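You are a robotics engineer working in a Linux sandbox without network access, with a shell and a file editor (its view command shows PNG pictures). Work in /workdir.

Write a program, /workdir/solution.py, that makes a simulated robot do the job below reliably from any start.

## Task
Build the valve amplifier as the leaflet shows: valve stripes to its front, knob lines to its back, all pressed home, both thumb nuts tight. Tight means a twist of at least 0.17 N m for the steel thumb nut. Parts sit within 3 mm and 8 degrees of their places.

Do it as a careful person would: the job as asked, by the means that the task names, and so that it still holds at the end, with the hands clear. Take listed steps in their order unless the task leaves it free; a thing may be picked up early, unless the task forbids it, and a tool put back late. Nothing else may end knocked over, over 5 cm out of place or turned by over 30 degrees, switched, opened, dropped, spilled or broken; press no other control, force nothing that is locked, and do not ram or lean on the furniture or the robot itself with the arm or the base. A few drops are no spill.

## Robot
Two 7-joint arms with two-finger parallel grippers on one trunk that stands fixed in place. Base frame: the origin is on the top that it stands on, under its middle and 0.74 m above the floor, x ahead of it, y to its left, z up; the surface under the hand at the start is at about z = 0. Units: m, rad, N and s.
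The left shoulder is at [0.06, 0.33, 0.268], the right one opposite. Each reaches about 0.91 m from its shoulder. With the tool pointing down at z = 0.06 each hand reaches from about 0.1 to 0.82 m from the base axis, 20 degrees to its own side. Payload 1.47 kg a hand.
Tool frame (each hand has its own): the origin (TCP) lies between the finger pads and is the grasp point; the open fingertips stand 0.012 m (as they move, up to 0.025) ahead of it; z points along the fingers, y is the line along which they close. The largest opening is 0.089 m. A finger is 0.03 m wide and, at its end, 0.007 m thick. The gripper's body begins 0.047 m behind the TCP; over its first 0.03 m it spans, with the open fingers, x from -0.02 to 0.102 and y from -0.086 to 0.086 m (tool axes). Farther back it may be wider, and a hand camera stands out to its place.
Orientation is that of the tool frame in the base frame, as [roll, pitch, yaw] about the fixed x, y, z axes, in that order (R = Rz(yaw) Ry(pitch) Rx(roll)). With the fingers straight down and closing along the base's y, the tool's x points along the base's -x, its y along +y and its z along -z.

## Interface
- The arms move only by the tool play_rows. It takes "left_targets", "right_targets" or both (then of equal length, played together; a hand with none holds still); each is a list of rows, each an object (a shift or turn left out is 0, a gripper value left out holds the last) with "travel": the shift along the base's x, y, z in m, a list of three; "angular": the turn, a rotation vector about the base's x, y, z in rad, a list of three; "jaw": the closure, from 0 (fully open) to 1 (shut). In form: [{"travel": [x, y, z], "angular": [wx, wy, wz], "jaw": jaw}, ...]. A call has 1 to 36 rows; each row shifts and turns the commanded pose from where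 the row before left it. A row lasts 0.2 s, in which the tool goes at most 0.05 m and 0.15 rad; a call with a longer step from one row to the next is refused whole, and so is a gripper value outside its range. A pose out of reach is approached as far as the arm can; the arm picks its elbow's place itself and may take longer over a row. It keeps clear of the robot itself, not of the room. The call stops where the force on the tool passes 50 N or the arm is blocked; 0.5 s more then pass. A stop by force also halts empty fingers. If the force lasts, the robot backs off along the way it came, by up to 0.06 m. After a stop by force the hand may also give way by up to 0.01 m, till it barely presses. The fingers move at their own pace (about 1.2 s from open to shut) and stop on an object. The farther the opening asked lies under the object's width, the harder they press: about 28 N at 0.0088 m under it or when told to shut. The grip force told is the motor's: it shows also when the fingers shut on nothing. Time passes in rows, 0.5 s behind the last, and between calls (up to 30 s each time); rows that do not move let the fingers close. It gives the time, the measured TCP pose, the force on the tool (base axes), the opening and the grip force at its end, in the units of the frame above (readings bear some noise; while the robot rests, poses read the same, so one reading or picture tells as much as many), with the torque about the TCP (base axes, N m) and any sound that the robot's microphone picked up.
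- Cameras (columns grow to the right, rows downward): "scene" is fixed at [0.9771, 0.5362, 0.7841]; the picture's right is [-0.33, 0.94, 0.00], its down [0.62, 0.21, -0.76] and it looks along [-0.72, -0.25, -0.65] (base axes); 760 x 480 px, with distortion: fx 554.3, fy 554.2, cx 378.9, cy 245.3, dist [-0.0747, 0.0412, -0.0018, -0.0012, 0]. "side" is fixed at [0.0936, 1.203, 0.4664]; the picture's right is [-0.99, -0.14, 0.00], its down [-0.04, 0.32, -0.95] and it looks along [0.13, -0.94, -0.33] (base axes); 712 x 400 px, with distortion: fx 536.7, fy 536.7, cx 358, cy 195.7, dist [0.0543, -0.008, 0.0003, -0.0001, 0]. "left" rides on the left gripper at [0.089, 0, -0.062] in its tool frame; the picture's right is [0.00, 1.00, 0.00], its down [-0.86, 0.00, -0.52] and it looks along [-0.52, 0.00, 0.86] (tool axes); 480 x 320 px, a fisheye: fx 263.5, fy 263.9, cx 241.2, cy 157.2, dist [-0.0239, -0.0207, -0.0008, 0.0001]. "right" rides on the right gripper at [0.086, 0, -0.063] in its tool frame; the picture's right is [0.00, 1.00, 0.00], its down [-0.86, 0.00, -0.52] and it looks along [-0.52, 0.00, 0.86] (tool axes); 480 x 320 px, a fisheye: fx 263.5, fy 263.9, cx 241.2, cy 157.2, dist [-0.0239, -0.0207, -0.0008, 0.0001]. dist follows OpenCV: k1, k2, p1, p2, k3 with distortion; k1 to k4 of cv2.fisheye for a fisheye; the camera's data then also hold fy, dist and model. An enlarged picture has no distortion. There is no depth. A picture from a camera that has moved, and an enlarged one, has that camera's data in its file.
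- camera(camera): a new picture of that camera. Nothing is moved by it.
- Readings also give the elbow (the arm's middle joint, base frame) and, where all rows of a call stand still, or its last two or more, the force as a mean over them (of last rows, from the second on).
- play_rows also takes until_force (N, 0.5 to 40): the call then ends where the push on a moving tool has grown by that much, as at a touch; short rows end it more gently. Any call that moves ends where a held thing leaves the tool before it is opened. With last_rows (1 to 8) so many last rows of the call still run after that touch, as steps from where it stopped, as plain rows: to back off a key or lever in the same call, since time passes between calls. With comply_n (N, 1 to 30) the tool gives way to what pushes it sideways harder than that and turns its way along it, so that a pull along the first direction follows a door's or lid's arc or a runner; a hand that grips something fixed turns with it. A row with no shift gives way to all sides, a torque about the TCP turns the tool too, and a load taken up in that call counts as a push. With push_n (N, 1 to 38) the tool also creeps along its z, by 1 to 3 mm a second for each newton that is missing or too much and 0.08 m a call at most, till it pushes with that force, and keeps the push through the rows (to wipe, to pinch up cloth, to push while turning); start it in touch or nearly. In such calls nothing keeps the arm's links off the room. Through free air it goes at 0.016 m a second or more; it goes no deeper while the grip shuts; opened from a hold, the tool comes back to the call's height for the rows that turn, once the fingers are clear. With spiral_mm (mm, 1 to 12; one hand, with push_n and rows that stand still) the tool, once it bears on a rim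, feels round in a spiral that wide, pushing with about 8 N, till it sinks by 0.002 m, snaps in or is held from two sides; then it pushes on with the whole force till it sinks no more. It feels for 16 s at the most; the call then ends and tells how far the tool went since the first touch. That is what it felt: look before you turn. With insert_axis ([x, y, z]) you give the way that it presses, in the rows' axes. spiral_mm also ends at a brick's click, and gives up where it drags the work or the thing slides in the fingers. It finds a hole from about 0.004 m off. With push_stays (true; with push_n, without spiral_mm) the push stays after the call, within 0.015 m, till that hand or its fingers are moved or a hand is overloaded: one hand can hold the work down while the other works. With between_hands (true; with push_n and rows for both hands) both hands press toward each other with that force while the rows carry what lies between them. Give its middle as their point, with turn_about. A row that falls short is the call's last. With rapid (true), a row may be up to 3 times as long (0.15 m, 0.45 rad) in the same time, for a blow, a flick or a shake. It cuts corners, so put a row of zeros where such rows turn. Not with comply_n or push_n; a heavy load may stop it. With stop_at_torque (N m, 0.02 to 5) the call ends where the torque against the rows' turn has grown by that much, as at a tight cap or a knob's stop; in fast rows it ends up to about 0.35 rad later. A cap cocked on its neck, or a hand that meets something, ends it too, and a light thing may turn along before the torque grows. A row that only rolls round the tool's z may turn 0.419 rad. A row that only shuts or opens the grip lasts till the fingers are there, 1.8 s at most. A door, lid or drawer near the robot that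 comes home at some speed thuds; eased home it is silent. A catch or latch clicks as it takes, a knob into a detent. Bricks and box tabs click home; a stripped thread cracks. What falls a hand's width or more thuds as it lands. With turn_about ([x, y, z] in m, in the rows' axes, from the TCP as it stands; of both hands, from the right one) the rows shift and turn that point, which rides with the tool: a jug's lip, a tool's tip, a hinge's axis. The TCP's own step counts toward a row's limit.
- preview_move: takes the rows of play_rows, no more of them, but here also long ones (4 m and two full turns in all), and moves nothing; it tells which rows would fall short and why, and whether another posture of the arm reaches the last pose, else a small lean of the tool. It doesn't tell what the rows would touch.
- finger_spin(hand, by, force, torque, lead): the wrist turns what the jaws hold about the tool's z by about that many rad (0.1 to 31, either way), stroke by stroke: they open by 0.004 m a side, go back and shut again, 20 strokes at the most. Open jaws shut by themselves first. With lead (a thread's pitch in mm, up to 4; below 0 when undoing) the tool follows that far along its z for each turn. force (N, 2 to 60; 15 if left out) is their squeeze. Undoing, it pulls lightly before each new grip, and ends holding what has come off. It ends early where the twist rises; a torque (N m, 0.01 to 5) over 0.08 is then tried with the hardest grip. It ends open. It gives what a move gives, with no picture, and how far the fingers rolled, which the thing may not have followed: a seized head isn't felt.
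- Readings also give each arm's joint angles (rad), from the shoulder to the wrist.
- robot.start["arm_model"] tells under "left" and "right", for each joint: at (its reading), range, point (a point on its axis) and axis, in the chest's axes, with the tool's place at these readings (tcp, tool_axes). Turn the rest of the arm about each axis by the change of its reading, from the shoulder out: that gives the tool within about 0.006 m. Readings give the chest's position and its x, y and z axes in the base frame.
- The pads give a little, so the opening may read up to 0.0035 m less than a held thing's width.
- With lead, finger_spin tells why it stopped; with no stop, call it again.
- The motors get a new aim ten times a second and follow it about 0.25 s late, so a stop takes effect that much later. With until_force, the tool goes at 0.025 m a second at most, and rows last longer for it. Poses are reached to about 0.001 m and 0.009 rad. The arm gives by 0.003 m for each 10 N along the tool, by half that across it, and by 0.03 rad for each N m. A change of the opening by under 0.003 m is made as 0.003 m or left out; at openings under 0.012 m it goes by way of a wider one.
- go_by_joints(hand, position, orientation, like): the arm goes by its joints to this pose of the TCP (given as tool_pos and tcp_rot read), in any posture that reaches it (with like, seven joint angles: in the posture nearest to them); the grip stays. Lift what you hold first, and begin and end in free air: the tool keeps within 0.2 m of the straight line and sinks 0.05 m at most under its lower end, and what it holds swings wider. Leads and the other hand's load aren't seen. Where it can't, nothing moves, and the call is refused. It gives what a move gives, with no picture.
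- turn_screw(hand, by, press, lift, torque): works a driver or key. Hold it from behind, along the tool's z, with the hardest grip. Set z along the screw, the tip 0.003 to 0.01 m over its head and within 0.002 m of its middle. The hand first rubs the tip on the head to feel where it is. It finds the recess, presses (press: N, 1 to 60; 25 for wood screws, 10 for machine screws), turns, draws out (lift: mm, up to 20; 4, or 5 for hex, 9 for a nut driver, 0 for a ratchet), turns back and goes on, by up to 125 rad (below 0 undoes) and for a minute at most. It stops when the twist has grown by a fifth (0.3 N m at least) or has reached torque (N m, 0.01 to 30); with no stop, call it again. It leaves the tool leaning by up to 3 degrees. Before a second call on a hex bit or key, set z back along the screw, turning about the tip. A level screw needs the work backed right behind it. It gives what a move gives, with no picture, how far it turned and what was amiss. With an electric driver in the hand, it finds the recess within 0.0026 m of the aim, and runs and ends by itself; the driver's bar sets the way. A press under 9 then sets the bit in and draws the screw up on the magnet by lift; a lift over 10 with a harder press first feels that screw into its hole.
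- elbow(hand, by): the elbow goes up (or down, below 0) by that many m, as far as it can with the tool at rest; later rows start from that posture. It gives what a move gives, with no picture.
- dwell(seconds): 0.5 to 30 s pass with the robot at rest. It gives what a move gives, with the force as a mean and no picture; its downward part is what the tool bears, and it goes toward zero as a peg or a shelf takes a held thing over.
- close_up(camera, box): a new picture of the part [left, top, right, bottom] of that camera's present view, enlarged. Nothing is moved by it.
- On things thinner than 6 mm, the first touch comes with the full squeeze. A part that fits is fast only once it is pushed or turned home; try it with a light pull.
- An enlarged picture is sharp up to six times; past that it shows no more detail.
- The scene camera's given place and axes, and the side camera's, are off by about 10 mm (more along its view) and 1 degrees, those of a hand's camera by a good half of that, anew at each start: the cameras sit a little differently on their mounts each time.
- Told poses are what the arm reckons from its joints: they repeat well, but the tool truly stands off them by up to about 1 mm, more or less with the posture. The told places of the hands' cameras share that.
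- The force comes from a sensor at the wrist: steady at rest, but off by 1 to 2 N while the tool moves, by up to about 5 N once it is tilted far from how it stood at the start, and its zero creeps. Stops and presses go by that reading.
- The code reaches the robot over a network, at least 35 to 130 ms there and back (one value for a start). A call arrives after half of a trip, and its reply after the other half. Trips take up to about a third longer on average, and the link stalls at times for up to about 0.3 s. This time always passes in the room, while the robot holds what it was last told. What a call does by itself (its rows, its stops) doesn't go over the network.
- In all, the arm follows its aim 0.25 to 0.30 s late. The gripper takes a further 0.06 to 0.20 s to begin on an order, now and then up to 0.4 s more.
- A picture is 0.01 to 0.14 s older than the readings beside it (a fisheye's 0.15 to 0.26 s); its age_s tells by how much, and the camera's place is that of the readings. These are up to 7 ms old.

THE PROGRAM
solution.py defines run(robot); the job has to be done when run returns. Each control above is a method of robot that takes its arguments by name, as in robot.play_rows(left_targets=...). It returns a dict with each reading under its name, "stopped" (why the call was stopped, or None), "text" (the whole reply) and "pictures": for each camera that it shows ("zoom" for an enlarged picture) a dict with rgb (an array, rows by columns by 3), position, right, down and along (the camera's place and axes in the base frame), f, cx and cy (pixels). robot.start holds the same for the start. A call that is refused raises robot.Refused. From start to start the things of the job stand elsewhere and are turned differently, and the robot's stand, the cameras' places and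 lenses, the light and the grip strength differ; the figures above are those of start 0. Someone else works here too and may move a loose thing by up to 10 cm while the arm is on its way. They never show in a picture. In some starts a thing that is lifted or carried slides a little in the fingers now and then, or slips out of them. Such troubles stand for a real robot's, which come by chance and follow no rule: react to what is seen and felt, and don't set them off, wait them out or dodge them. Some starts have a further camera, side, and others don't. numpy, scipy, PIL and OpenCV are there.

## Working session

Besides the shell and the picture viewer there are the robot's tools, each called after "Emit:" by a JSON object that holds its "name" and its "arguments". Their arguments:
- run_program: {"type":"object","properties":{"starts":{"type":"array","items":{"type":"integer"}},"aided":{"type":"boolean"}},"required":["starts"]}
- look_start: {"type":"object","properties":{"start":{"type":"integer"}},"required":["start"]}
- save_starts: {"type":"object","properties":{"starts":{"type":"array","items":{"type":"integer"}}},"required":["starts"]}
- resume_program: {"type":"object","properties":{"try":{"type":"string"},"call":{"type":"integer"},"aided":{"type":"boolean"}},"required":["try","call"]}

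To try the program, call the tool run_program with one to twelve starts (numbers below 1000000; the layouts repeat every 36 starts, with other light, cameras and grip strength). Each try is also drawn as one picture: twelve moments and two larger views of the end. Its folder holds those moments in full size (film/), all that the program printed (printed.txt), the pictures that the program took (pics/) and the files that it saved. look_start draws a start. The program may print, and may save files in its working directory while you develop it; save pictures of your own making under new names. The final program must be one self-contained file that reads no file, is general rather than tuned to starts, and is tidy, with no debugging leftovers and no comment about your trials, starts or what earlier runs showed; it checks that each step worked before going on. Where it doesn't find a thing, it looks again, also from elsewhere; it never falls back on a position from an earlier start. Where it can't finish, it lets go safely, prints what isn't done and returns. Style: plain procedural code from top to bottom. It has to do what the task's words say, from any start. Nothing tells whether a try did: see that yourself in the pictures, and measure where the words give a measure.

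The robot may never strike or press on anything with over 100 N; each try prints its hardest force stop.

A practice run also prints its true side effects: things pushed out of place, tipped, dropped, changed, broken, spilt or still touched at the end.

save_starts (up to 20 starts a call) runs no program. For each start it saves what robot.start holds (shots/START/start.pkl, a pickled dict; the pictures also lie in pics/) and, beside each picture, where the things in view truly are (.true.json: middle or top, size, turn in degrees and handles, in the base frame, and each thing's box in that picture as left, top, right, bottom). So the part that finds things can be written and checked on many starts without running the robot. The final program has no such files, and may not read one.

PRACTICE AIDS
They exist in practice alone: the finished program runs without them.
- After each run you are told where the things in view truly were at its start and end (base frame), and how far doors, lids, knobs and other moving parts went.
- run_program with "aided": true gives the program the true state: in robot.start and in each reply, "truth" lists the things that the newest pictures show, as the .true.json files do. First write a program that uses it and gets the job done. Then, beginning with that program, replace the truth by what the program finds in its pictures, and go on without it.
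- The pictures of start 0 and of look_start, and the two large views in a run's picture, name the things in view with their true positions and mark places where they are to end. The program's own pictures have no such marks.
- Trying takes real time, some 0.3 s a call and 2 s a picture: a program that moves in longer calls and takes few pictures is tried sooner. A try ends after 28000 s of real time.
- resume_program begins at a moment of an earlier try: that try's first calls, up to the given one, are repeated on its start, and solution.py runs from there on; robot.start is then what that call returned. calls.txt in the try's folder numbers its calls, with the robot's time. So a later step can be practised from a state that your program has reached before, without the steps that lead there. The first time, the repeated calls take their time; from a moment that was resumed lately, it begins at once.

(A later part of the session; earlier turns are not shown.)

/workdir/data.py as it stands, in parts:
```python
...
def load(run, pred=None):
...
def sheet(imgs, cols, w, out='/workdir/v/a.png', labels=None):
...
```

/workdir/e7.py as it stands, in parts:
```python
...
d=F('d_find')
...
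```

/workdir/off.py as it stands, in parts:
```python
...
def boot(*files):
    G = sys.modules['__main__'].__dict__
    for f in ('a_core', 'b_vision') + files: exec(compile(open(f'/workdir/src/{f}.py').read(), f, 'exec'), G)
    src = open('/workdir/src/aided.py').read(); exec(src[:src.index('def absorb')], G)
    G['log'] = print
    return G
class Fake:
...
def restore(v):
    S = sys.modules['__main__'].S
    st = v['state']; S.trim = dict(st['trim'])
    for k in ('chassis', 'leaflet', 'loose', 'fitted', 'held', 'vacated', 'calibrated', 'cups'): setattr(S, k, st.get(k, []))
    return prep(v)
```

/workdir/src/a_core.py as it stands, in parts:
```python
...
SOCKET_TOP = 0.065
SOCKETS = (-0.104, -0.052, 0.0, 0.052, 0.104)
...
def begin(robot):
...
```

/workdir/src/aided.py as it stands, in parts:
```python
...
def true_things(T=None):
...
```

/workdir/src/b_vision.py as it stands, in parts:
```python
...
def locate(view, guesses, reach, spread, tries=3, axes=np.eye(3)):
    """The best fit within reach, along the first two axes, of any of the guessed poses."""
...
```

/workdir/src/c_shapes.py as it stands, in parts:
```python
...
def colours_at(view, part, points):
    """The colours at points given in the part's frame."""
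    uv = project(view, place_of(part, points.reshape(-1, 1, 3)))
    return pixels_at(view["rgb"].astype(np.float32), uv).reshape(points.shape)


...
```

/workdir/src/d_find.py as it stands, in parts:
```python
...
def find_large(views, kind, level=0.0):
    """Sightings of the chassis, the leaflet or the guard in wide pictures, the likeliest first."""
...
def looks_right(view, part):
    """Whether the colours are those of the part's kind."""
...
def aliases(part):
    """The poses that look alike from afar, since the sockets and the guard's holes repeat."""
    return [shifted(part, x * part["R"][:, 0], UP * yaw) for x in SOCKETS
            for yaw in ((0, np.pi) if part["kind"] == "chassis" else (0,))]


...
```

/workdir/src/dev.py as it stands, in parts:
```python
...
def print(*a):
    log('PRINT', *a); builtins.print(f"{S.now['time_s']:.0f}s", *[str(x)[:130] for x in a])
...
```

Emit:
{"name": "run_program", "arguments": {"starts": [191,196,168,188,166,167,169,171,172,173,174,175], "aided": true}}

```text
start 191: the program ran to its end; ended at 987 s after 376 calls; force stops 0; side effects: none; picture: runs/023_start191/film.png
truly, at the start (base frame, m): amplifier chassis middle [0.262, 0.217, 0.085], turned -96.0 degrees; valve shield middle [0.625, 0.473, 0.033], turned 176.0 degrees; valve shield middle [0.422, 0.525, 0.042], turned 139.0 degrees; valve guard middle [0.318, -0.158, 0.031], turned 2.0 degrees; short valve middle [0.21, 0.461, 0.047], turned -65.0 degrees; short valve middle [0.286, 0.55, 0.047], turned -120.0 degrees; tall valve middle [0.211, 0.551, 0.055], turned -80.0 degrees; tall valve middle [0.356, 0.505, 0.055], turned -105.0 degrees; fat valve middle [0.285, 0.46, 0.058], turned -55.0 degrees; cream knob middle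 [0.215, -0.037, 0.018], turned -59.0 degrees; cream knob middle [0.215, -0.087, 0.018], turned -108.0 degrees; cream knob middle [0.293, -0.023, 0.018], turned -128.0 degrees; red lamp cap middle [0.295, -0.083, 0.018], turned -88.0 degrees; steel thumb nut middle [0.413, -0.019, 0.018], turned -88.0 degrees; steel thumb nut middle [0.415, -0.079, 0.018], turned -88.0 degrees; yellow synth plug middle [0.27, 0.726, 0.007], turned -90.0 degrees
truly, at the end (base frame, m): amplifier chassis middle [0.262, 0.217, 0.085], turned -96.0 degrees; valve shield middle [0.267, 0.268, 0.085], turned 145.0 degrees; valve shield middle [0.272, 0.32, 0.085], turned 80.0 degrees; valve guard middle [0.261, 0.217, 0.161], turned 84.0 degrees; short valve middle [0.272, 0.321, 0.09], turned -96.0 degrees; short valve middle [0.267, 0.269, 0.09], turned -94.0 degrees; tall valve middle [0.257, 0.165, 0.098], turned -97.0 degrees; tall valve middle [0.262, 0.217, 0.098], turned -97.0 degrees; fat valve middle [0.251, 0.114, 0.101], turned -97.0 degrees; cream knob middle [0.205, 0.275, 0.064], turned -96.0 degrees; cream knob middle [0.2, 0.222, 0.064], turned -95.0 degrees; cream knob middle [0.211, 0.328, 0.064], turned -96.0 degrees; red lamp cap middle [0.192, 0.146, 0.064], turned -78.0 degrees; steel thumb nut middle [0.276, 0.361, 0.166], turned -60.0 degrees; steel thumb nut middle [0.247, 0.073, 0.166], turned -109.0 degrees; yellow synth plug middle [0.27, 0.726, 0.007], turned -90.0 degrees
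987s The amplifier is built.

start 196: the program ran to its end; ended at 96 s after 58 calls; force stops 0; side effects: none; picture: runs/023_start196/film.png
truly, at the start (base frame, m): amplifier chassis middle [0.262, 0.2, 0.085], turned -106.0 degrees; valve shield middle [0.524, 0.623, 0.033], turned -1.0 degrees; valve shield middle [0.456, 0.513, 0.042], turned 161.0 degrees; valve guard middle [0.317, -0.159, 0.031], turned 1.0 degrees; short valve middle [0.215, 0.455, 0.047], turned -65.0 degrees; short valve middle [0.29, 0.545, 0.047], turned -120.0 degrees; tall valve middle [0.251, 0.529, 0.024], turned -20.0 degrees; tall valve middle [0.36, 0.5, 0.055], turned -105.0 degrees; fat valve middle [0.29, 0.455, 0.058], turned -55.0 degrees; cream knob middle [0.214, -0.027, 0.018], turned -59.0 degrees; cream knob middle [0.232, -0.107, 0.018], turned 1.0 degrees; cream knob middle [0.294, -0.025, 0.018], turned -129.0 degrees; red lamp cap middle [0.295, -0.085, 0.018], turned -89.0 degrees; steel thumb nut middle [0.413, -0.022, 0.018], turned -89.0 degrees; steel thumb nut middle [0.395, -0.089, 0.018], turned -88.0 degrees; amplifier leaflet middle [0.61, 0.222, 0.133], turned -91.0 degrees
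truly, at the end (base frame, m): amplifier chassis middle [0.262, 0.2, 0.085], turned -106.0 degrees; valve shield middle [0.524, 0.623, 0.033], turned -1.0 degrees; valve shield middle [0.456, 0.513, 0.042], turned 161.0 degrees; valve guard middle [0.317, -0.159, 0.031], turned 1.0 degrees; short valve middle [0.215, 0.455, 0.047], turned -65.0 degrees; short valve middle [0.29, 0.545, 0.047], turned -120.0 degrees; tall valve middle [0.251, 0.529, 0.024], turned -20.0 degrees; tall valve middle [0.36, 0.5, 0.055], turned -105.0 degrees; fat valve middle [0.29, 0.455, 0.058], turned -55.0 degrees; cream knob middle [0.214, -0.027, 0.018], turned -59.0 degrees; cream knob middle [0.232, -0.107, 0.018], turned 1.0 degrees; cream knob middle [0.294, -0.025, 0.018], turned -129.0 degrees; red lamp cap middle [0.295, -0.085, 0.018], turned -89.0 degrees; steel thumb nut middle [0.413, -0.022, 0.018], turned -89.0 degrees; steel thumb nut middle [0.395, -0.089, 0.018], turned -88.0 degrees; yellow synth plug middle [0.27, 0.726, 0.007], turned -90.0 degrees
91s Stopped: the chassis does not show clearly enough
96s Not done: GAIN knob, TONE knob, VOLUME knob, lamp cap, first short valve, second short valve, first shield, second shield, first t

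start 168: the program ran to its end; ended at 1152 s after 446 calls; force stops 0; side effects: none; picture: runs/023_start168/film.png
truly, at the start (base frame, m): amplifier chassis middle [0.282, 0.205, 0.085], turned -91.0 degrees; valve shield middle [0.454, 0.519, 0.042], turned -104.0 degrees; valve shield middle [0.56, 0.459, 0.033], turned 164.0 degrees; valve guard middle [0.32, -0.165, 0.031], turned 0.0 degrees; short valve middle [0.215, 0.455, 0.047], turned -65.0 degrees; short valve middle [0.29, 0.545, 0.047], turned -120.0 degrees; tall valve middle [0.215, 0.545, 0.055], turned -80.0 degrees; tall valve middle [0.364, 0.46, 0.025], turned 164.0 degrees; fat valve middle [0.29, 0.455, 0.058], turned -55.0 degrees; cream knob middle [0.22, -0.03, 0.018], turned -60.0 degrees; cream knob middle [0.206, -0.089, 0.018], turned 120.0 degrees; cream knob middle [0.3, -0.03, 0.018], turned -130.0 degrees; red lamp cap middle [0.3, -0.09, 0.018], turned -90.0 degrees; steel thumb nut middle [0.42, -0.03, 0.018], turned -90.0 degrees; steel thumb nut middle [0.425, -0.074, 0.018], turned 24.0 degrees; valve board middle [0.32, 0.5, 0.011], turned -90.0 degrees
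truly, at the end (base frame, m): amplifier chassis middle [0.282, 0.205, 0.085], turned -91.0 degrees; valve shield middle [0.285, 0.309, 0.085], turned -133.0 degrees; valve shield middle [0.282, 0.256, 0.085], turned 132.0 degrees; valve guard middle [0.283, 0.204, 0.161], turned 89.0 degrees; short valve middle [0.284, 0.309, 0.09], turned -91.0 degrees; short valve middle [0.283, 0.257, 0.09], turned -91.0 degrees; tall valve middle [0.282, 0.205, 0.098], turned -92.0 degrees; tall valve middle [0.281, 0.153, 0.098], turned -91.0 degrees; fat valve middle [0.279, 0.101, 0.101], turned -91.0 degrees; cream knob middle [0.221, 0.259, 0.064], turned -91.0 degrees; cream knob middle [0.22, 0.206, 0.064], turned -92.0 degrees; cream knob middle [0.222, 0.312, 0.064], turned -92.0 degrees; red lamp cap middle [0.218, 0.129, 0.064], turned -79.0 degrees; steel thumb nut middle [0.285, 0.35, 0.166], turned -53.0 degrees; steel thumb nut middle [0.278, 0.06, 0.166], turned -7.0 degrees; yellow synth plug middle [0.27, 0.727, 0.007], turned -90.0 degrees
265s TONE knob: something is in the way of the fingers at the knob
273s TONE knob: the knob is not where it was
1152s The amplifier is built.

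start 188: the program ran to its end; ended at 980 s after 372 calls; force stops 0; side effects: none; picture: runs/023_start188/film.png
truly, at the start (base frame, m): amplifier chassis middle [0.257, 0.19, 0.085], turned -92.0 degrees; valve shield middle [0.547, 0.506, 0.033], turned -16.0 degrees; valve shield middle [0.415, 0.268, 0.033], turned -168.0 degrees; valve guard middle [0.313, -0.166, 0.031], turned -1.0 degrees; short valve middle [0.208, 0.47, 0.047], turned -64.0 degrees; short valve middle [0.282, 0.561, 0.047], turned -119.0 degrees; tall valve middle [0.207, 0.56, 0.055], turned -79.0 degrees; tall valve middle [0.352, 0.517, 0.055], turned -104.0 degrees; fat valve middle [0.283, 0.471, 0.058], turned -54.0 degrees; cream knob middle [0.216, -0.029, 0.018], turned -61.0 degrees; cream knob middle [0.215, -0.089, 0.018], turned -111.0 degrees; cream knob middle [0.296, -0.031, 0.018], turned -131.0 degrees; red lamp cap middle [0.295, -0.091, 0.018], turned -91.0 degrees; steel thumb nut middle [0.416, -0.033, 0.018], turned -91.0 degrees; steel thumb nut middle [0.424, -0.08, 0.018], turned -1.0 degrees; valve board middle [0.312, 0.517, 0.011], turned -89.0 degrees
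truly, at the end (base frame, m): amplifier chassis middle [0.257, 0.19, 0.085], turned -92.0 degrees; valve shield middle [0.259, 0.241, 0.085], turned -56.0 degrees; valve shield middle [0.259, 0.292, 0.085], turned 153.0 degrees; valve guard middle [0.257, 0.189, 0.161], turned 89.0 degrees; short valve middle [0.26, 0.293, 0.09], turned -91.0 degrees; short valve middle [0.258, 0.241, 0.09], turned -92.0 degrees; tall valve middle [0.255, 0.138, 0.098], turned -92.0 degrees; tall valve middle [0.257, 0.19, 0.098], turned -93.0 degrees; fat valve middle [0.254, 0.086, 0.101], turned -93.0 degrees; cream knob middle [0.198, 0.296, 0.064], turned -91.0 degrees; cream knob middle [0.195, 0.19, 0.064], turned -92.0 degrees; cream knob middle [0.196, 0.243, 0.064], turned -91.0 degrees; red lamp cap middle [0.193, 0.113, 0.064], turned -98.0 degrees; steel thumb nut middle [0.261, 0.334, 0.166], turned -64.0 degrees; steel thumb nut middle [0.253, 0.045, 0.166], turned -36.0 degrees; yellow synth plug middle [0.27, 0.726, 0.007], turned -90.0 degrees
282s lamp cap: the cap is not where it was
980s The amplifier is built.

start 166: the program ran to its end; ended at 64 s after 47 calls; force stops 0; side effects: none; picture: runs/023_start166/film.png
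truly, at the start (base frame, m): amplifier chassis middle [0.301, 0.193, 0.085], turned -103.0 degrees; valve shield middle [0.525, 0.537, 0.033], turned -120.0 degrees; valve shield middle [0.376, 0.415, 0.042], turned 16.0 degrees; valve guard middle [0.32, -0.165, 0.031], turned 0.0 degrees; short valve middle [0.215, 0.455, 0.047], turned -65.0 degrees; short valve middle [0.29, 0.545, 0.047], turned -120.0 degrees; tall valve middle [0.215, 0.545, 0.055], turned -80.0 degrees; tall valve middle [0.36, 0.5, 0.055], turned -105.0 degrees; fat valve middle [0.29, 0.455, 0.058], turned -55.0 degrees; cream knob middle [0.22, -0.03, 0.018], turned -60.0 degrees; cream knob middle [0.22, -0.09, 0.018], turned -110.0 degrees; cream knob middle [0.3, -0.03, 0.018], turned -130.0 degrees; red lamp cap middle [0.3, -0.09, 0.018], turned -90.0 degrees; steel thumb nut middle [0.41, -0.048, 0.018], turned 174.0 degrees; steel thumb nut middle [0.42, -0.09, 0.018], turned -90.0 degrees; knob board middle [0.32, -0.105, 0.013], turned -90.0 degrees
truly, at the end (base frame, m): amplifier chassis middle [0.301, 0.193, 0.085], turned -103.0 degrees; valve shield middle [0.525, 0.537, 0.033], turned -120.0 degrees; valve shield middle [0.376, 0.415, 0.042], turned 16.0 degrees; valve guard middle [0.32, -0.165, 0.031], turned 0.0 degrees; short valve middle [0.215, 0.455, 0.047], turned -65.0 degrees; short valve middle [0.29, 0.545, 0.047], turned -120.0 degrees; tall valve middle [0.215, 0.545, 0.055], turned -80.0 degrees; tall valve middle [0.36, 0.5, 0.055], turned -105.0 degrees; fat valve middle [0.29, 0.455, 0.058], turned -55.0 degrees; cream knob middle [0.22, -0.03, 0.018], turned -60.0 degrees; cream knob middle [0.22, -0.09, 0.018], turned -110.0 degrees; cream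 knob middle [0.3, -0.03, 0.018], turned -130.0 degrees; red lamp cap middle [0.3, -0.09, 0.018], turned -90.0 degrees; steel thumb nut middle [0.41, -0.048, 0.018], turned 174.0 degrees; steel thumb nut middle [0.42, -0.09, 0.018], turned -90.0 degrees; yellow synth plug middle [0.27, 0.726, 0.007], turned -90.0 degrees
60s Stopped: the chassis is nowhere to be seen
64s Not done: GAIN knob, TONE knob, VOLUME knob, lamp cap, first short valve, second short valve, first shield, second shield, first t

start 167: the program ran to its end; ended at 937 s after 369 calls; force stops 0; side effects: none; picture: runs/023_start167/film.png
truly, at the start (base frame, m): amplifier chassis middle [0.289, 0.211, 0.085], turned -83.0 degrees; valve shield middle [0.547, 0.56, 0.033], turned -103.0 degrees; valve shield middle [0.566, 0.467, 0.033], turned -67.0 degrees; valve guard middle [0.32, -0.165, 0.031], turned 0.0 degrees; short valve middle [0.215, 0.455, 0.047], turned -65.0 degrees; short valve middle [0.29, 0.545, 0.047], turned -120.0 degrees; tall valve middle [0.215, 0.545, 0.055], turned -80.0 degrees; tall valve middle [0.36, 0.5, 0.055], turned -105.0 degrees; fat valve middle [0.29, 0.455, 0.058], turned -55.0 degrees; cream knob middle [0.22, -0.03, 0.018], turned -60.0 degrees; cream knob middle [0.22, -0.09, 0.018], turned -110.0 degrees; cream knob middle [0.3, -0.03, 0.018], turned -130.0 degrees; red lamp cap middle [0.3, -0.09, 0.018], turned -90.0 degrees; steel thumb nut middle [0.42, -0.03, 0.018], turned -90.0 degrees; steel thumb nut middle [0.404, -0.099, 0.018], turned 140.0 degrees; amplifier leaflet middle [0.58, 0.2, 0.133], turned -90.0 degrees
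truly, at the end (base frame, m): amplifier chassis middle [0.289, 0.211, 0.085], turned -84.0 degrees; valve shield middle [0.283, 0.262, 0.085], turned -143.0 degrees; valve shield middle [0.277, 0.315, 0.085], turned 154.0 degrees; valve guard middle [0.29, 0.21, 0.161], turned 97.0 degrees; short valve middle [0.278, 0.314, 0.09], turned -83.0 degrees; short valve middle [0.284, 0.262, 0.09], turned -82.0 degrees; tall valve middle [0.295, 0.159, 0.098], turned -84.0 degrees; tall valve middle [0.289, 0.211, 0.098], turned -85.0 degrees; fat valve middle [0.301, 0.107, 0.101], turned -83.0 degrees; cream knob middle [0.222, 0.255, 0.064], turned -83.0 degrees; cream knob middle [0.228, 0.203, 0.064], turned -83.0 degrees; cream knob middle [0.216, 0.308, 0.064], turned -84.0 degrees; red lamp cap middle [0.237, 0.126, 0.064], turned -79.0 degrees; steel thumb nut middle [0.273, 0.355, 0.166], turned -63.0 degrees; steel thumb nut middle [0.306, 0.067, 0.166], turned 118.0 degrees; yellow synth plug middle [0.27, 0.726, 0.007], turned -90.0 degrees
937s The amplifier is built.

start 169: the program ran to its end; ended at 944 s after 367 calls; force stops 0; side effects: none; picture: runs/023_start169/film.png
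truly, at the start (base frame, m): amplifier chassis middle [0.285, 0.205, 0.085], turned -84.0 degrees; valve shield middle [0.586, 0.507, 0.033], turned 102.0 degrees; valve shield middle [0.465, 0.467, 0.042], turned -178.0 degrees; valve guard middle [0.315, -0.161, 0.031], turned 0.0 degrees; short valve middle [0.213, 0.462, 0.047], turned -64.0 degrees; short valve middle [0.287, 0.553, 0.047], turned -119.0 degrees; tall valve middle [0.212, 0.552, 0.055], turned -79.0 degrees; tall valve middle [0.358, 0.509, 0.055], turned -104.0 degrees; fat valve middle [0.288, 0.463, 0.058], turned -54.0 degrees; cream knob middle [0.2, -0.039, 0.018], turned 18.0 degrees; cream knob middle [0.207, -0.101, 0.018], turned 33.0 degrees; cream knob middle [0.295, -0.026, 0.018], turned -130.0 degrees; red lamp cap middle [0.295, -0.086, 0.018], turned -90.0 degrees; steel thumb nut middle [0.415, -0.025, 0.018], turned -90.0 degrees; steel thumb nut middle [0.415, -0.085, 0.018], turned -90.0 degrees; knob board middle [0.315, -0.101, 0.013], turned -90.0 degrees
truly, at the end (base frame, m): amplifier chassis middle [0.285, 0.205, 0.085], turned -84.0 degrees; valve shield middle [0.279, 0.257, 0.085], turned 61.0 degrees; valve shield middle [0.273, 0.307, 0.085], turned 162.0 degrees; valve guard middle [0.286, 0.204, 0.161], turned 96.0 degrees; short valve middle [0.274, 0.308, 0.09], turned -82.0 degrees; short valve middle [0.28, 0.256, 0.09], turned -84.0 degrees; tall valve middle [0.291, 0.153, 0.098], turned -84.0 degrees; tall valve middle [0.285, 0.205, 0.098], turned -84.0 degrees; fat valve middle [0.296, 0.101, 0.101], turned -84.0 degrees; cream knob middle [0.218, 0.25, 0.064], turned -83.0 degrees; cream knob middle [0.224, 0.197, 0.064], turned -84.0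 degrees; cream knob middle [0.212, 0.303, 0.064], turned -85.0 degrees; red lamp cap middle [0.232, 0.121, 0.064], turned -79.0 degrees; steel thumb nut middle [0.27, 0.349, 0.166], turned -63.0 degrees; steel thumb nut middle [0.3, 0.061, 0.166], turned -110.0 degrees; yellow synth plug middle [0.27, 0.727, 0.007], turned -90.0 degrees
944s The amplifier is built.

start 171: the program ran to its end; ended at 962 s after 375 calls; force stops 0; side effects: none; picture: runs/023_start171/film.png
truly, at the start (base frame, m): amplifier chassis middle [0.262, 0.22, 0.085], turned -90.0 degrees; valve shield middle [0.446, 0.32, 0.033], turned 60.0 degrees; valve shield middle [0.57, 0.481, 0.033], turned -174.0 degrees; valve guard middle [0.32, -0.165, 0.031], turned 0.0 degrees; short valve middle [0.211, 0.469, 0.047], turned -66.0 degrees; short valve middle [0.287, 0.558, 0.047], turned -121.0 degrees; tall valve middle [0.212, 0.559, 0.055], turned -81.0 degrees; tall valve middle [0.357, 0.512, 0.055], turned -106.0 degrees; fat valve middle [0.286, 0.468, 0.058], turned -56.0 degrees; cream knob middle [0.22, -0.03, 0.018], turned -60.0 degrees; cream knob middle [0.22, -0.09, 0.018], turned -110.0 degrees; cream knob middle [0.3, -0.03, 0.018], turned -130.0 degrees; red lamp cap middle [0.3, -0.09, 0.018], turned -90.0 degrees; steel thumb nut middle [0.406, -0.015, 0.018], turned -55.0 degrees; steel thumb nut middle [0.42, -0.09, 0.018], turned -90.0 degrees; amplifier leaflet middle [0.596, 0.18, 0.133], turned -92.0 degrees
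truly, at the end (base frame, m): amplifier chassis middle [0.262, 0.22, 0.085], turned -90.0 degrees; valve shield middle [0.262, 0.324, 0.085], turned 60.0 degrees; valve shield middle [0.262, 0.271, 0.085], turned 156.0 degrees; valve guard middle [0.262, 0.219, 0.161], turned 90.0 degrees; short valve middle [0.263, 0.324, 0.09], turned -91.0 degrees; short valve middle [0.262, 0.272, 0.09], turned -88.0 degrees; tall valve middle [0.262, 0.168, 0.098], turned -91.0 degrees; tall valve middle [0.262, 0.22, 0.098], turned -89.0 degrees; fat valve middle [0.262, 0.116, 0.101], turned -90.0 degrees; cream knob middle [0.2, 0.272, 0.064], turned -89.0 degrees; cream knob middle [0.2, 0.219, 0.064], turned -91.0 degrees; cream knob middle [0.201, 0.325, 0.064], turned -90.0 degrees; red lamp cap middle [0.2, 0.142, 0.064], turned -80.0 degrees; steel thumb nut middle [0.263, 0.365, 0.166], turned -29.0 degrees; steel thumb nut middle [0.262, 0.075, 0.166], turned -111.0 degrees; yellow synth plug middle [0.27, 0.726, 0.007], turned -90.0 degrees
962s The amplifier is built.

start 172: the program ran to its end; ended at 2730 s after 1436 calls; force stops 0; side effects: none; picture: runs/023_start172/film.png
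truly, at the start (base frame, m): amplifier chassis middle [0.342, 0.181, 0.085], turned -88.0 degrees; valve shield middle [0.624, 0.474, 0.033], turned 119.0 degrees; valve shield middle [0.429, 0.442, 0.042], turned -1.0 degrees; valve guard middle [0.37, -0.165, 0.031], turned 0.0 degrees; short valve middle [0.258, 0.486, 0.047], turned -68.0 degrees; short valve middle [0.338, 0.573, 0.047], turned -123.0 degrees; tall valve middle [0.263, 0.576, 0.055], turned -83.0 degrees; tall valve middle [0.406, 0.524, 0.055], turned -108.0 degrees; fat valve middle [0.333, 0.483, 0.058], turned -58.0 degrees; cream knob middle [0.27, -0.03, 0.018], turned -60.0 degrees; cream knob middle [0.27, -0.09, 0.018], turned -110.0 degrees; cream knob middle [0.35, -0.03, 0.018], turned -130.0 degrees; red lamp cap middle [0.35, -0.09, 0.018], turned -90.0 degrees; steel thumb nut middle [0.47, -0.03, 0.018], turned -90.0 degrees; steel thumb nut middle [0.478, -0.103, 0.018], turned 104.0 degrees; knob board middle [0.37, -0.105, 0.013], turned -90.0 degrees
truly, at the end (base frame, m): amplifier chassis middle [0.342, 0.181, 0.085], turned -88.0 degrees; valve shield middle [0.341, 0.233, 0.085], turned 98.0 degrees; valve shield middle [0.339, 0.285, 0.085], turned -32.0 degrees; valve guard middle [0.341, 0.181, 0.161], turned 92.0 degrees; short valve middle [0.338, 0.285, 0.09], turned -87.0 degrees; short valve middle [0.34, 0.233, 0.09], turned -87.0 degrees; tall valve middle [0.344, 0.129, 0.098], turned -89.0 degrees; tall valve middle [0.342, 0.181, 0.098], turned -89.0 degrees; fat valve middle [0.346, 0.077, 0.101], turned -88.0 degrees; cream knob middle [0.278, 0.231, 0.064], turned -88.0 degrees; cream knob middle [0.28, 0.178, 0.064], turned -87.0 degrees;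 cream knob middle [0.276, 0.284, 0.064], turned -87.0 degrees; red lamp cap middle [0.283, 0.101, 0.064], turned -80.0 degrees; steel thumb nut middle [0.337, 0.326, 0.166], turned -72.0 degrees; steel thumb nut middle [0.484, -0.118, 0.022], turned 13.0 degrees; yellow synth plug middle [0.32, 0.727, 0.007], turned -90.0 degrees
832s right thumb nut: the left hand could not go on: stopped in row 5 (left hand): the held thing left the tool; the commanded pose is 
873s right thumb nut: the nut is not where it was
1168s right thumb nut: no nut is to be found
1215s right thumb nut: the nut is not where it was
1273s right thumb nut: the nut is not where it was
1540s right thumb nut: no nut is to be found
1664s right thumb nut: the nut is not where it was
1894s right thumb nut: no nut is to be found
1930s right thumb nut: the nut is not where it was
2179s right thumb nut: no nut is to be found
2270s right thumb nut: the nut is not where it was
2574s right thumb nut: no nut is to be found
2605s right thumb nut: the nut is not where it was
2646s right thumb nut: the nut is not where it was
2722s right thumb nut: the nut is not where it was
2726s Stopped: the right thumb nut would not go on
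2730s Not done: right thumb nut

start 173: the program ran to its end; ended at 1162 s after 480 calls; force stops 0; side effects: none; picture: runs/023_start173/film.png
truly, at the start (base frame, m): amplifier chassis middle [0.281, 0.185, 0.085], turned -91.0 degrees; valve shield middle [0.547, 0.574, 0.033], turned 120.0 degrees; valve shield middle [0.435, 0.29, 0.033], turned 135.0 degrees; valve guard middle [0.32, -0.165, 0.031], turned 0.0 degrees; short valve middle [0.215, 0.455, 0.047], turned -65.0 degrees; short valve middle [0.29, 0.545, 0.047], turned -120.0 degrees; tall valve middle [0.215, 0.545, 0.055], turned -80.0 degrees; tall valve middle [0.36, 0.5, 0.055], turned -105.0 degrees; fat valve middle [0.29, 0.455, 0.058], turned -55.0 degrees; cream knob middle [0.22, -0.03, 0.018], turned -60.0 degrees; cream knob middle [0.22, -0.09, 0.018], turned -110.0 degrees; cream knob middle [0.3, -0.03, 0.018], turned -130.0 degrees; red lamp cap middle [0.3, -0.09, 0.018], turned -90.0 degrees; steel thumb nut middle [0.431, -0.015, 0.018], turned 89.0 degrees; steel thumb nut middle [0.42, -0.09, 0.018], turned -90.0 degrees; amplifier leaflet middle [0.587, 0.203, 0.133], turned -88.0 degrees
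truly, at the end (base frame, m): amplifier chassis middle [0.281, 0.185, 0.085], turned -91.0 degrees; valve shield middle [0.281, 0.237, 0.085], turned 70.0 degrees; valve shield middle [0.283, 0.289, 0.085], turned -165.0 degrees; valve guard middle [0.282, 0.184, 0.161], turned 90.0 degrees; short valve middle [0.282, 0.289, 0.09], turned -91.0 degrees; short valve middle [0.282, 0.237, 0.09], turned -91.0 degrees; tall valve middle [0.281, 0.133, 0.098], turned -92.0 degrees; tall valve middle [0.281, 0.185, 0.098], turned -91.0 degrees; fat valve middle [0.28, 0.081, 0.101], turned -91.0 degrees; cream knob middle [0.22, 0.237, 0.064], turned -90.0 degrees; cream knob middle [0.219, 0.184, 0.064], turned -90.0 degrees; cream knob middle [0.22, 0.29, 0.064], turned -91.0 degrees; red lamp cap middle [0.218, 0.107, 0.064], turned -77.0 degrees; steel thumb nut middle [0.283, 0.33, 0.166], turned 110.0 degrees; steel thumb nut middle [0.28, 0.04, 0.166], turned -106.0 degrees; yellow synth plug middle [0.27, 0.726, 0.007], turned -90.0 degrees
592s left thumb nut: the fingers missed the nut
1162s The amplifier is built.

start 174: the program ran to its end; ended at 926 s after 367 calls; force stops 0; side effects: none; picture: runs/023_start174/film.png
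truly, at the start (base frame, m): amplifier chassis middle [0.278, 0.191, 0.085], turned -90.0 degrees; valve shield middle [0.399, 0.431, 0.042], turned -172.0 degrees; valve shield middle [0.338, 0.605, 0.042], turned 93.0 degrees; valve guard middle [0.317, -0.151, 0.031], turned -1.0 degrees; short valve middle [0.21, 0.473, 0.047], turned -63.0 degrees; short valve middle [0.281, 0.565, 0.047], turned -118.0 degrees; tall valve middle [0.206, 0.563, 0.055], turned -78.0 degrees; tall valve middle [0.353, 0.523, 0.055], turned -103.0 degrees; fat valve middle [0.284, 0.475, 0.058], turned -53.0 degrees; cream knob middle [0.219, -0.015, 0.018], turned -61.0 degrees; cream knob middle [0.209, -0.092, 0.018], turned 143.0 degrees; cream knob middle [0.299, -0.016, 0.018], turned -131.0 degrees; red lamp cap middle [0.298, -0.076, 0.018], turned -91.0 degrees; steel thumb nut middle [0.437, -0.022, 0.018], turned -159.0 degrees; steel thumb nut middle [0.418, -0.078, 0.018], turned -91.0 degrees; amplifier leaflet middle [0.608, 0.222, 0.133], turned -89.0 degrees
truly, at the end (base frame, m): amplifier chassis middle [0.278, 0.191, 0.085], turned -90.0 degrees; valve shield middle [0.28, 0.294, 0.085], turned 158.0 degrees; valve shield middle [0.279, 0.243, 0.085], turned 23.0 degrees; valve guard middle [0.279, 0.191, 0.161], turned 90.0 degrees; short valve middle [0.279, 0.295, 0.09], turned -90.0 degrees; short valve middle [0.278, 0.243, 0.09], turned -89.0 degrees; tall valve middle [0.278, 0.139, 0.098], turned -91.0 degrees; tall valve middle [0.278, 0.191, 0.098], turned -90.0 degrees; fat valve middle [0.278, 0.087, 0.101], turned -90.0 degrees; cream knob middle [0.216, 0.243, 0.064], turned -90.0 degrees; cream knob middle [0.216, 0.19, 0.064], turned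 -91.0 degrees; cream knob middle [0.217, 0.296, 0.064], turned -90.0 degrees; red lamp cap middle [0.216, 0.113, 0.064], turned -82.0 degrees; steel thumb nut middle [0.279, 0.336, 0.166], turned -142.0 degrees; steel thumb nut middle [0.277, 0.046, 0.166], turned -107.0 degrees; yellow synth plug middle [0.27, 0.702, 0.007], turned -90.0 degrees
926s The amplifier is built.

start 175: the program ran to its end; ended at 965 s after 362 calls; force stops 0; side effects: none; picture: runs/023_start175/film.png
truly, at the start (base frame, m): amplifier chassis middle [0.273, 0.209, 0.085], turned -92.0 degrees; valve shield middle [0.424, 0.297, 0.033], turned -43.0 degrees; valve shield middle [0.434, 0.102, 0.033], turned -178.0 degrees; valve guard middle [0.32, -0.165, 0.031], turned 0.0 degrees; short valve middle [0.215, 0.455, 0.047], turned -65.0 degrees; short valve middle [0.29, 0.545, 0.047], turned -120.0 degrees; tall valve middle [0.215, 0.545, 0.055], turned -80.0 degrees; tall valve middle [0.36, 0.5, 0.055], turned -105.0 degrees; fat valve middle [0.29, 0.455, 0.058], turned -55.0 degrees; cream knob middle [0.22, -0.03, 0.018], turned -60.0 degrees; cream knob middle [0.22, -0.09, 0.018], turned -110.0 degrees; cream knob middle [0.3, -0.03, 0.018], turned -130.0 degrees; red lamp cap middle [0.3, -0.09, 0.018], turned -90.0 degrees; steel thumb nut middle [0.429, -0.015, 0.018], turned 89.0 degrees; steel thumb nut middle [0.42, -0.09, 0.018], turned -90.0 degrees; amplifier leaflet middle [0.581, 0.18, 0.133], turned -90.0 degrees
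truly, at the end (base frame, m): amplifier chassis middle [0.273, 0.209, 0.085], turned -92.0 degrees; valve shield middle [0.276, 0.313, 0.085], turned 7.0 degrees; valve shield middle [0.275, 0.26, 0.085], turned -163.0 degrees; valve guard middle [0.273, 0.208, 0.161], turned 88.0 degrees; short valve middle [0.277, 0.313, 0.09], turned -93.0 degrees; short valve middle [0.275, 0.261, 0.09], turned -92.0 degrees; tall valve middle [0.272, 0.157, 0.098], turned -93.0 degrees; tall valve middle [0.273, 0.209, 0.098], turned -93.0 degrees; fat valve middle [0.27, 0.105, 0.101], turned -92.0 degrees; cream knob middle [0.213, 0.263, 0.064], turned -91.0 degrees; cream knob middle [0.211, 0.21, 0.064], turned -92.0 degrees; cream knob middle [0.215, 0.316, 0.064], turned -92.0 degrees; red lamp cap middle [0.209, 0.133, 0.064], turned -85.0 degrees; steel thumb nut middle [0.278, 0.354, 0.166], turned 111.0 degrees; steel thumb nut middle [0.269, 0.064, 0.166], turned -106.0 degrees; yellow synth plug middle [0.27, 0.726, 0.007], turned -90.0 degrees
965s The amplifier is built.
```

```bash
cd /workdir; grep -v " \. " runs/023_start196/log.txt | cut -c1-230; grep -v " \. " runs/023_start166/log.txt | cut -c1-230; grep -h "CONFIRMED" runs/02[23]_*/log.txt | grep -v guard | cut -c1-200; python - <<'EOF'
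from data import *
A=load('023_start196',lambda d:d['call']>24); B=load('023_start166',lambda d:d['call']>24)
V=[v for v in A+B if 'overview' not in v['stack']]
sheet([v['rgb'] for v in V],5,260,labels=[v['run'][-3:]+' %d '%v['call']+v['stack'][-1] for v in V])
EOF
```

```text
[53s c37] CONFIRMED chassis sc 0.49/0.43 at [0.2373, 0.0883, 0.022] yaw -107 tilt 1 ERR [-24.7, -111.7, -0.0] yaw -1.0 truetilt 0 guess 0.46
[67s c45] CALIB right [0.0, 0.0, 0.0, 0.0, 0.0, 0.0] chassis sc 0.00/0.00 at [0.2373, 0.0883, 0.0] yaw -107 tilt 0 ERR [-24.7, -111.7, -0.0] yaw -1.0 truetilt 0
[91s c56] CALIB left [0.0, 0.0, 0.0, 0.0, 0.0, 0.0] chassis sc 0.00/0.00 at [0.2373, 0.0883, 0.0] yaw -107 tilt 0 ERR [-24.7, -111.7, -0.0] yaw -1.0 truetilt 0
[91s c56] PRINT Stopped: the chassis does not show clearly enough
[96s c58] PRINT Not done: GAIN knob, TONE knob, VOLUME knob, lamp cap, first short valve, second short valve, first shield, second shield, first tall valve, second tall valve, fat valve, valve guard, left thumb nut, right thumb nu
[96s c58] END cpu 15.7551 real 218.4688
[50s c38] CONFIRMED nothing guess 0.45
[50s c39] CONFIRMED nothing guess 0.45
[50s c40] CONFIRMED nothing guess 0.33
[54s c42] CONFIRMED nothing guess 0.29
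[57s c44] CONFIRMED nothing guess 0.23
[60s c46] CONFIRMED nothing guess 0.22
[60s c46] PRINT Stopped: the chassis is nowhere to be seen
[64s c47] PRINT Not done: GAIN knob, TONE knob, VOLUME knob, lamp cap, first short valve, second short valve, first shield, second shield, first tall valve, second tall valve, fat valve, valve guard, left thumb nut, right thumb nu
[64s c47] END cpu 17.4733 real 179.7473
[54s c37] CONFIRMED chassis sc 0.74/0.71 at [0.2808, 0.2129, 0.0051] yaw -91 tilt 0 ERR [-1.2, 7.9, -0.0] yaw -0.5 truetilt 0 guess 0.45
[54s c38] CONFIRMED chassis sc 0.59/0.52 at [0.3147, 0.1907, 0.0035] yaw -81 tilt 0 ERR [0.7, 0.7, -0.0] yaw -0.2 truetilt 0 guess 0.45
[53s c37] CONFIRMED chassis sc 0.71/0.66 at [0.2551, 0.182, 0.012] yaw -92 tilt 0 ERR [-1.9, -8.0, -0.0] yaw 0.0 truetilt 0 guess 0.48
[53s c37] CONFIRMED chassis sc 0.73/0.68 at [0.3068, 0.2035, 0.0077] yaw -91 tilt 0 ERR [2.8, -2.5, -0.0] yaw -0.7 truetilt 0 guess 0.45
[51s c36] CONFIRMED chassis sc 0.71/0.66 at [0.2675, 0.2189, 0.0058] yaw -96 tilt 1 ERR [5.5, 1.9, -0.0] yaw 0.0 truetilt 0 guess 0.43
[55s c37] CONFIRMED chassis sc 0.70/0.68 at [0.2805, 0.1818, 0.0061] yaw -96 tilt 0 ERR [-3.5, 1.8, -0.0] yaw 0.3 truetilt 0 guess 0.47
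[56s c37] CONFIRMED chassis sc 0.72/0.69 at [0.2843, 0.1895, 0.0026] yaw -95 tilt 0 ERR [-1.7, 0.5, -0.0] yaw -0.5 truetilt 0 guess 0.47
[57s c38] CONFIRMED chassis sc 0.63/0.55 at [0.3556, -0.0317, -0.0055] yaw -97 tilt 0 ERR [5.6, 4.3, -0.0] yaw -0.5 truetilt 0 guess 0.43
[51s c36] CONFIRMED chassis sc 0.70/0.67 at [0.2629, 0.1957, -0.0039] yaw -106 tilt 1 ERR [0.9, -4.3, -0.0] yaw -0.2 truetilt 0 guess 0.49
[57s c36] CONFIRMED chassis sc 0.77/0.75 at [0.2728, 0.1919, 0.007] yaw -102 tilt 0 ERR [-0.2, -0.1, -0.0] yaw 0.2 truetilt 0 guess 0.47
[52s c38] CONFIRMED chassis sc 0.72/0.66 at [0.2857, 0.2107, 0.0038] yaw -90 tilt 0 ERR [3.7, 0.7, -0.0] yaw -0.2 truetilt 0 guess 0.47
[57s c38] CONFIRMED chassis sc 0.68/0.63 at [0.2774, 0.2103, -0.0026] yaw -83 tilt 1 ERR [1.4, 1.3, -0.0] yaw -0.3 truetilt 0 guess 0.45
[50s c38] CONFIRMED nothing guess 0.45
[50s c39] CONFIRMED nothing guess 0.45
[50s c40] CONFIRMED nothing guess 0.33
[54s c42] CONFIRMED nothing guess 0.29
[57s c44] CONFIRMED nothing guess 0.23
[60s c46] CONFIRMED nothing guess 0.22
[53s c37] CONFIRMED chassis sc 0.65/0.60 at [0.2924, 0.201, -0.0093] yaw -84 tilt 1 ERR [3.4, -10.0, -0.0] yaw -0.6 truetilt 0 guess 0.45
[51s c37] CONFIRMED chassis sc 0.67/0.62 at [0.2861, 0.1887, 0.0001] yaw -91 tilt 1 ERR [4.1, -16.3, -0.0] yaw -0.4 truetilt 0 guess 0.46
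[54s c36] CONFIRMED chassis sc 0.66/0.62 at [0.287, 0.2083, -0.0013] yaw -84 tilt 0 ERR [2.0, 3.3, -0.0] yaw -0.3 truetilt 0 guess 0.45
[56s c38] CONFIRMED chassis sc 0.68/0.62 at [0.2621, 0.2177, 0.0113] yaw -90 tilt 0 ERR [0.1, -2.3, -0.0] yaw 0.5 truetilt 0 guess 0.45
[52s c36] CONFIRMED chassis sc 0.64/0.58 at [0.3494, 0.1787, 0.0021] yaw -88 tilt 0 ERR [7.4, -2.3, -0.0] yaw 0.1 truetilt 0 guess 0.43
[51s c36] CONFIRMED chassis sc 0.65/0.58 at [0.2847, 0.1892, -0.0087] yaw -91 tilt 1 ERR [3.7, 4.2, -0.0] yaw 0.0 truetilt 0 guess 0.47
[56s c36] CONFIRMED chassis sc 0.71/0.65 at [0.2758, 0.1865, 0.0057] yaw -90 tilt 0 ERR [-2.2, -4.5, -0.0] yaw -0.4 truetilt 0 guess 0.49
[58s c36] CONFIRMED chassis sc 0.70/0.64 at [0.2741, 0.2065, 0.0116] yaw -92 tilt 0 ERR [1.1, -2.5, -0.0] yaw -0.2 truetilt 0 guess 0.47
[52s c37] CONFIRMED chassis sc 0.72/0.67 at [0.255, 0.1957, -0.0004] yaw -91 tilt 0 ERR [-2.0, 5.7, -0.0] yaw 0.7 truetilt 0 guess 0.46
[56s c38] CONFIRMED nothing guess 0.46
[56s c39] CONFIRMED nothing guess 0.45
[56s c40] CONFIRMED chassis sc 0.69/0.66 at [0.2697, 0.2141, -0.0101] yaw -97 tilt 1 ERR [7.7, -2.9, -0.0] yaw -0.5 truetilt 0 guess 0.33
[53s c37] CONFIRMED chassis sc 0.49/0.43 at [0.2373, 0.0883, 0.022] yaw -107 tilt 1 ERR [-24.7, -111.7, -0.0] yaw -1.0 truetilt 0 guess 0.46
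```

View /workdir/v/a.png

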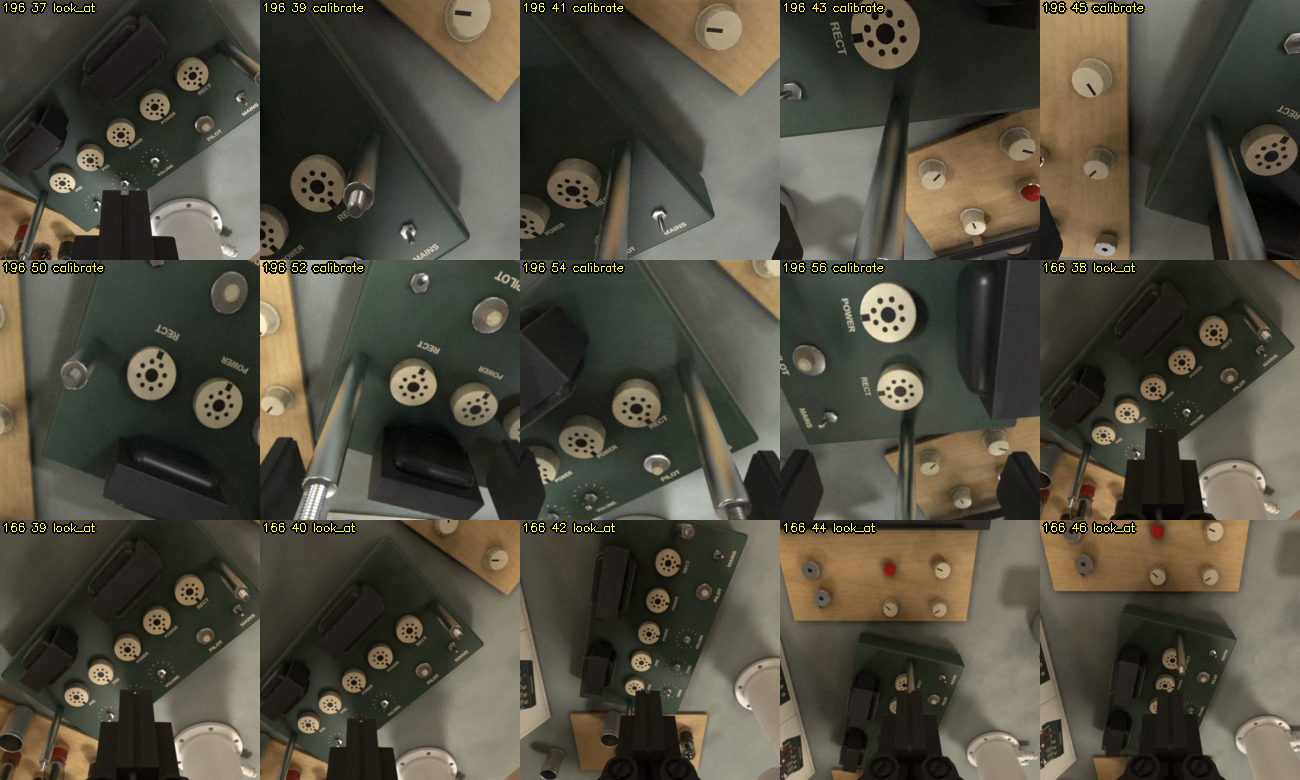

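```bash
cd /workdir && cat > k4.py <<'EOF'
from off import *
boot('c_shapes','d_find','e_work')
for run,call in (('023_start196',37),('023_start166',38),('023_start191',38)):
    begin(Fake(run))
    V=[restore(v) for v in load(run,lambda d:d['call']<=call)]
    G_=find_large([v for v in V if 'overview' in v['stack']],'chassis')
    v=V[-1]; T=[t for t in true_things(v['truth']) if t['kind']=='chassis'][0]
    print(run,v['hand'],[( (g['p']-T['p']).round(3),round(g['score'],2)) for g in G_[:3]])
    t=locate(v,[T],.04,[0.004, 0.004, 0.005, 0.01, 0.01, 0.03],4); print(' true-based',(t['p']-T['p']).round(3),t['score'],looks_right(v,t))
    sockets = np.array([[x, 0, SOCKET_TOP] for x in SOCKETS])
    keyway, rear, deck = (colours_at(v, t, sockets + [0, y, 0]).mean(1) + 1 for y in (-0.0135, 0.0135, 0.025)); print((rear/deck).round(2),(keyway/rear).round(2))
    for a in aliases(G_[0])[::2]:
        t=locate(v,[a],.016,[0.004, 0.004, 0.005, 0.01, 0.01, 0.03],2); print('  ',(t['p']-T['p']).round(3),round(t['score'],2),looks_right(v,t))
EOF
python k4.py
```

```text
023_start196 right [(array([-0.002,  0.007,  0.003]), np.float64(0.46)), (array([ 0.005, -0.003,  0.001]), np.float64(0.41)), (array([-0.01 , -0.053,  0.002]), np.float64(0.31))]
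 true-based [ 0.006 -0.013  0.024] 0.7150086304716584 True
[2.73 2.63 4.2  4.27 3.16] [0.37 0.2  0.19 0.2  0.22]
   [0.034 0.096 0.014] 0.29 True
   [0.017 0.045 0.015] 0.36 True
   [0.002 0.001 0.005] 0.28 True
   [-0.012 -0.057  0.011] 0.25 True
   [-0.025 -0.112  0.022] 0.49 True
023_start166 right [(array([-0.008, -0.004,  0.016]), np.float64(0.45)), (array([0.004, 0.004, 0.014]), np.float64(0.45)), (array([-0.008, -0.047,  0.014]), np.float64(0.33))]
 true-based [-0.003 -0.002 -0.016] 0.6867298407074571 True
[3.11 3.1  3.43 4.61 4.5 ] [0.36 0.35 0.15 0.18 0.2 ]
   [-0.019 -0.112  0.011] 0.17 False
   [-0.006 -0.064  0.016] 0.13 False
   [ 0.003 -0.019  0.013] 0.15 False
   [0.015 0.037 0.008] 0.16 False
   [0.028 0.086 0.01 ] 0.16 False
023_start191 right [(array([-0.002, -0.013,  0.016]), np.float64(0.46)), (array([0.   , 0.012, 0.012]), np.float64(0.45)), (array([-0.006, -0.041,  0.008]), np.float64(0.33))]
 true-based [ 0.008 -0.003 -0.01 ] 0.6927085891344882 True
[2.73 2.44 3.86 4.25 4.72] [0.38 0.3  0.18 0.18 0.2 ]
   [ 0.019  0.093 -0.   ] 0.28 True
   [0.013 0.042 0.001] 0.3 True
   [ 0.013 -0.024  0.017] 0.21 False
   [ 0.002 -0.062  0.004] 0.28 True
   [-0.002 -0.113  0.006] 0.25 True
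```

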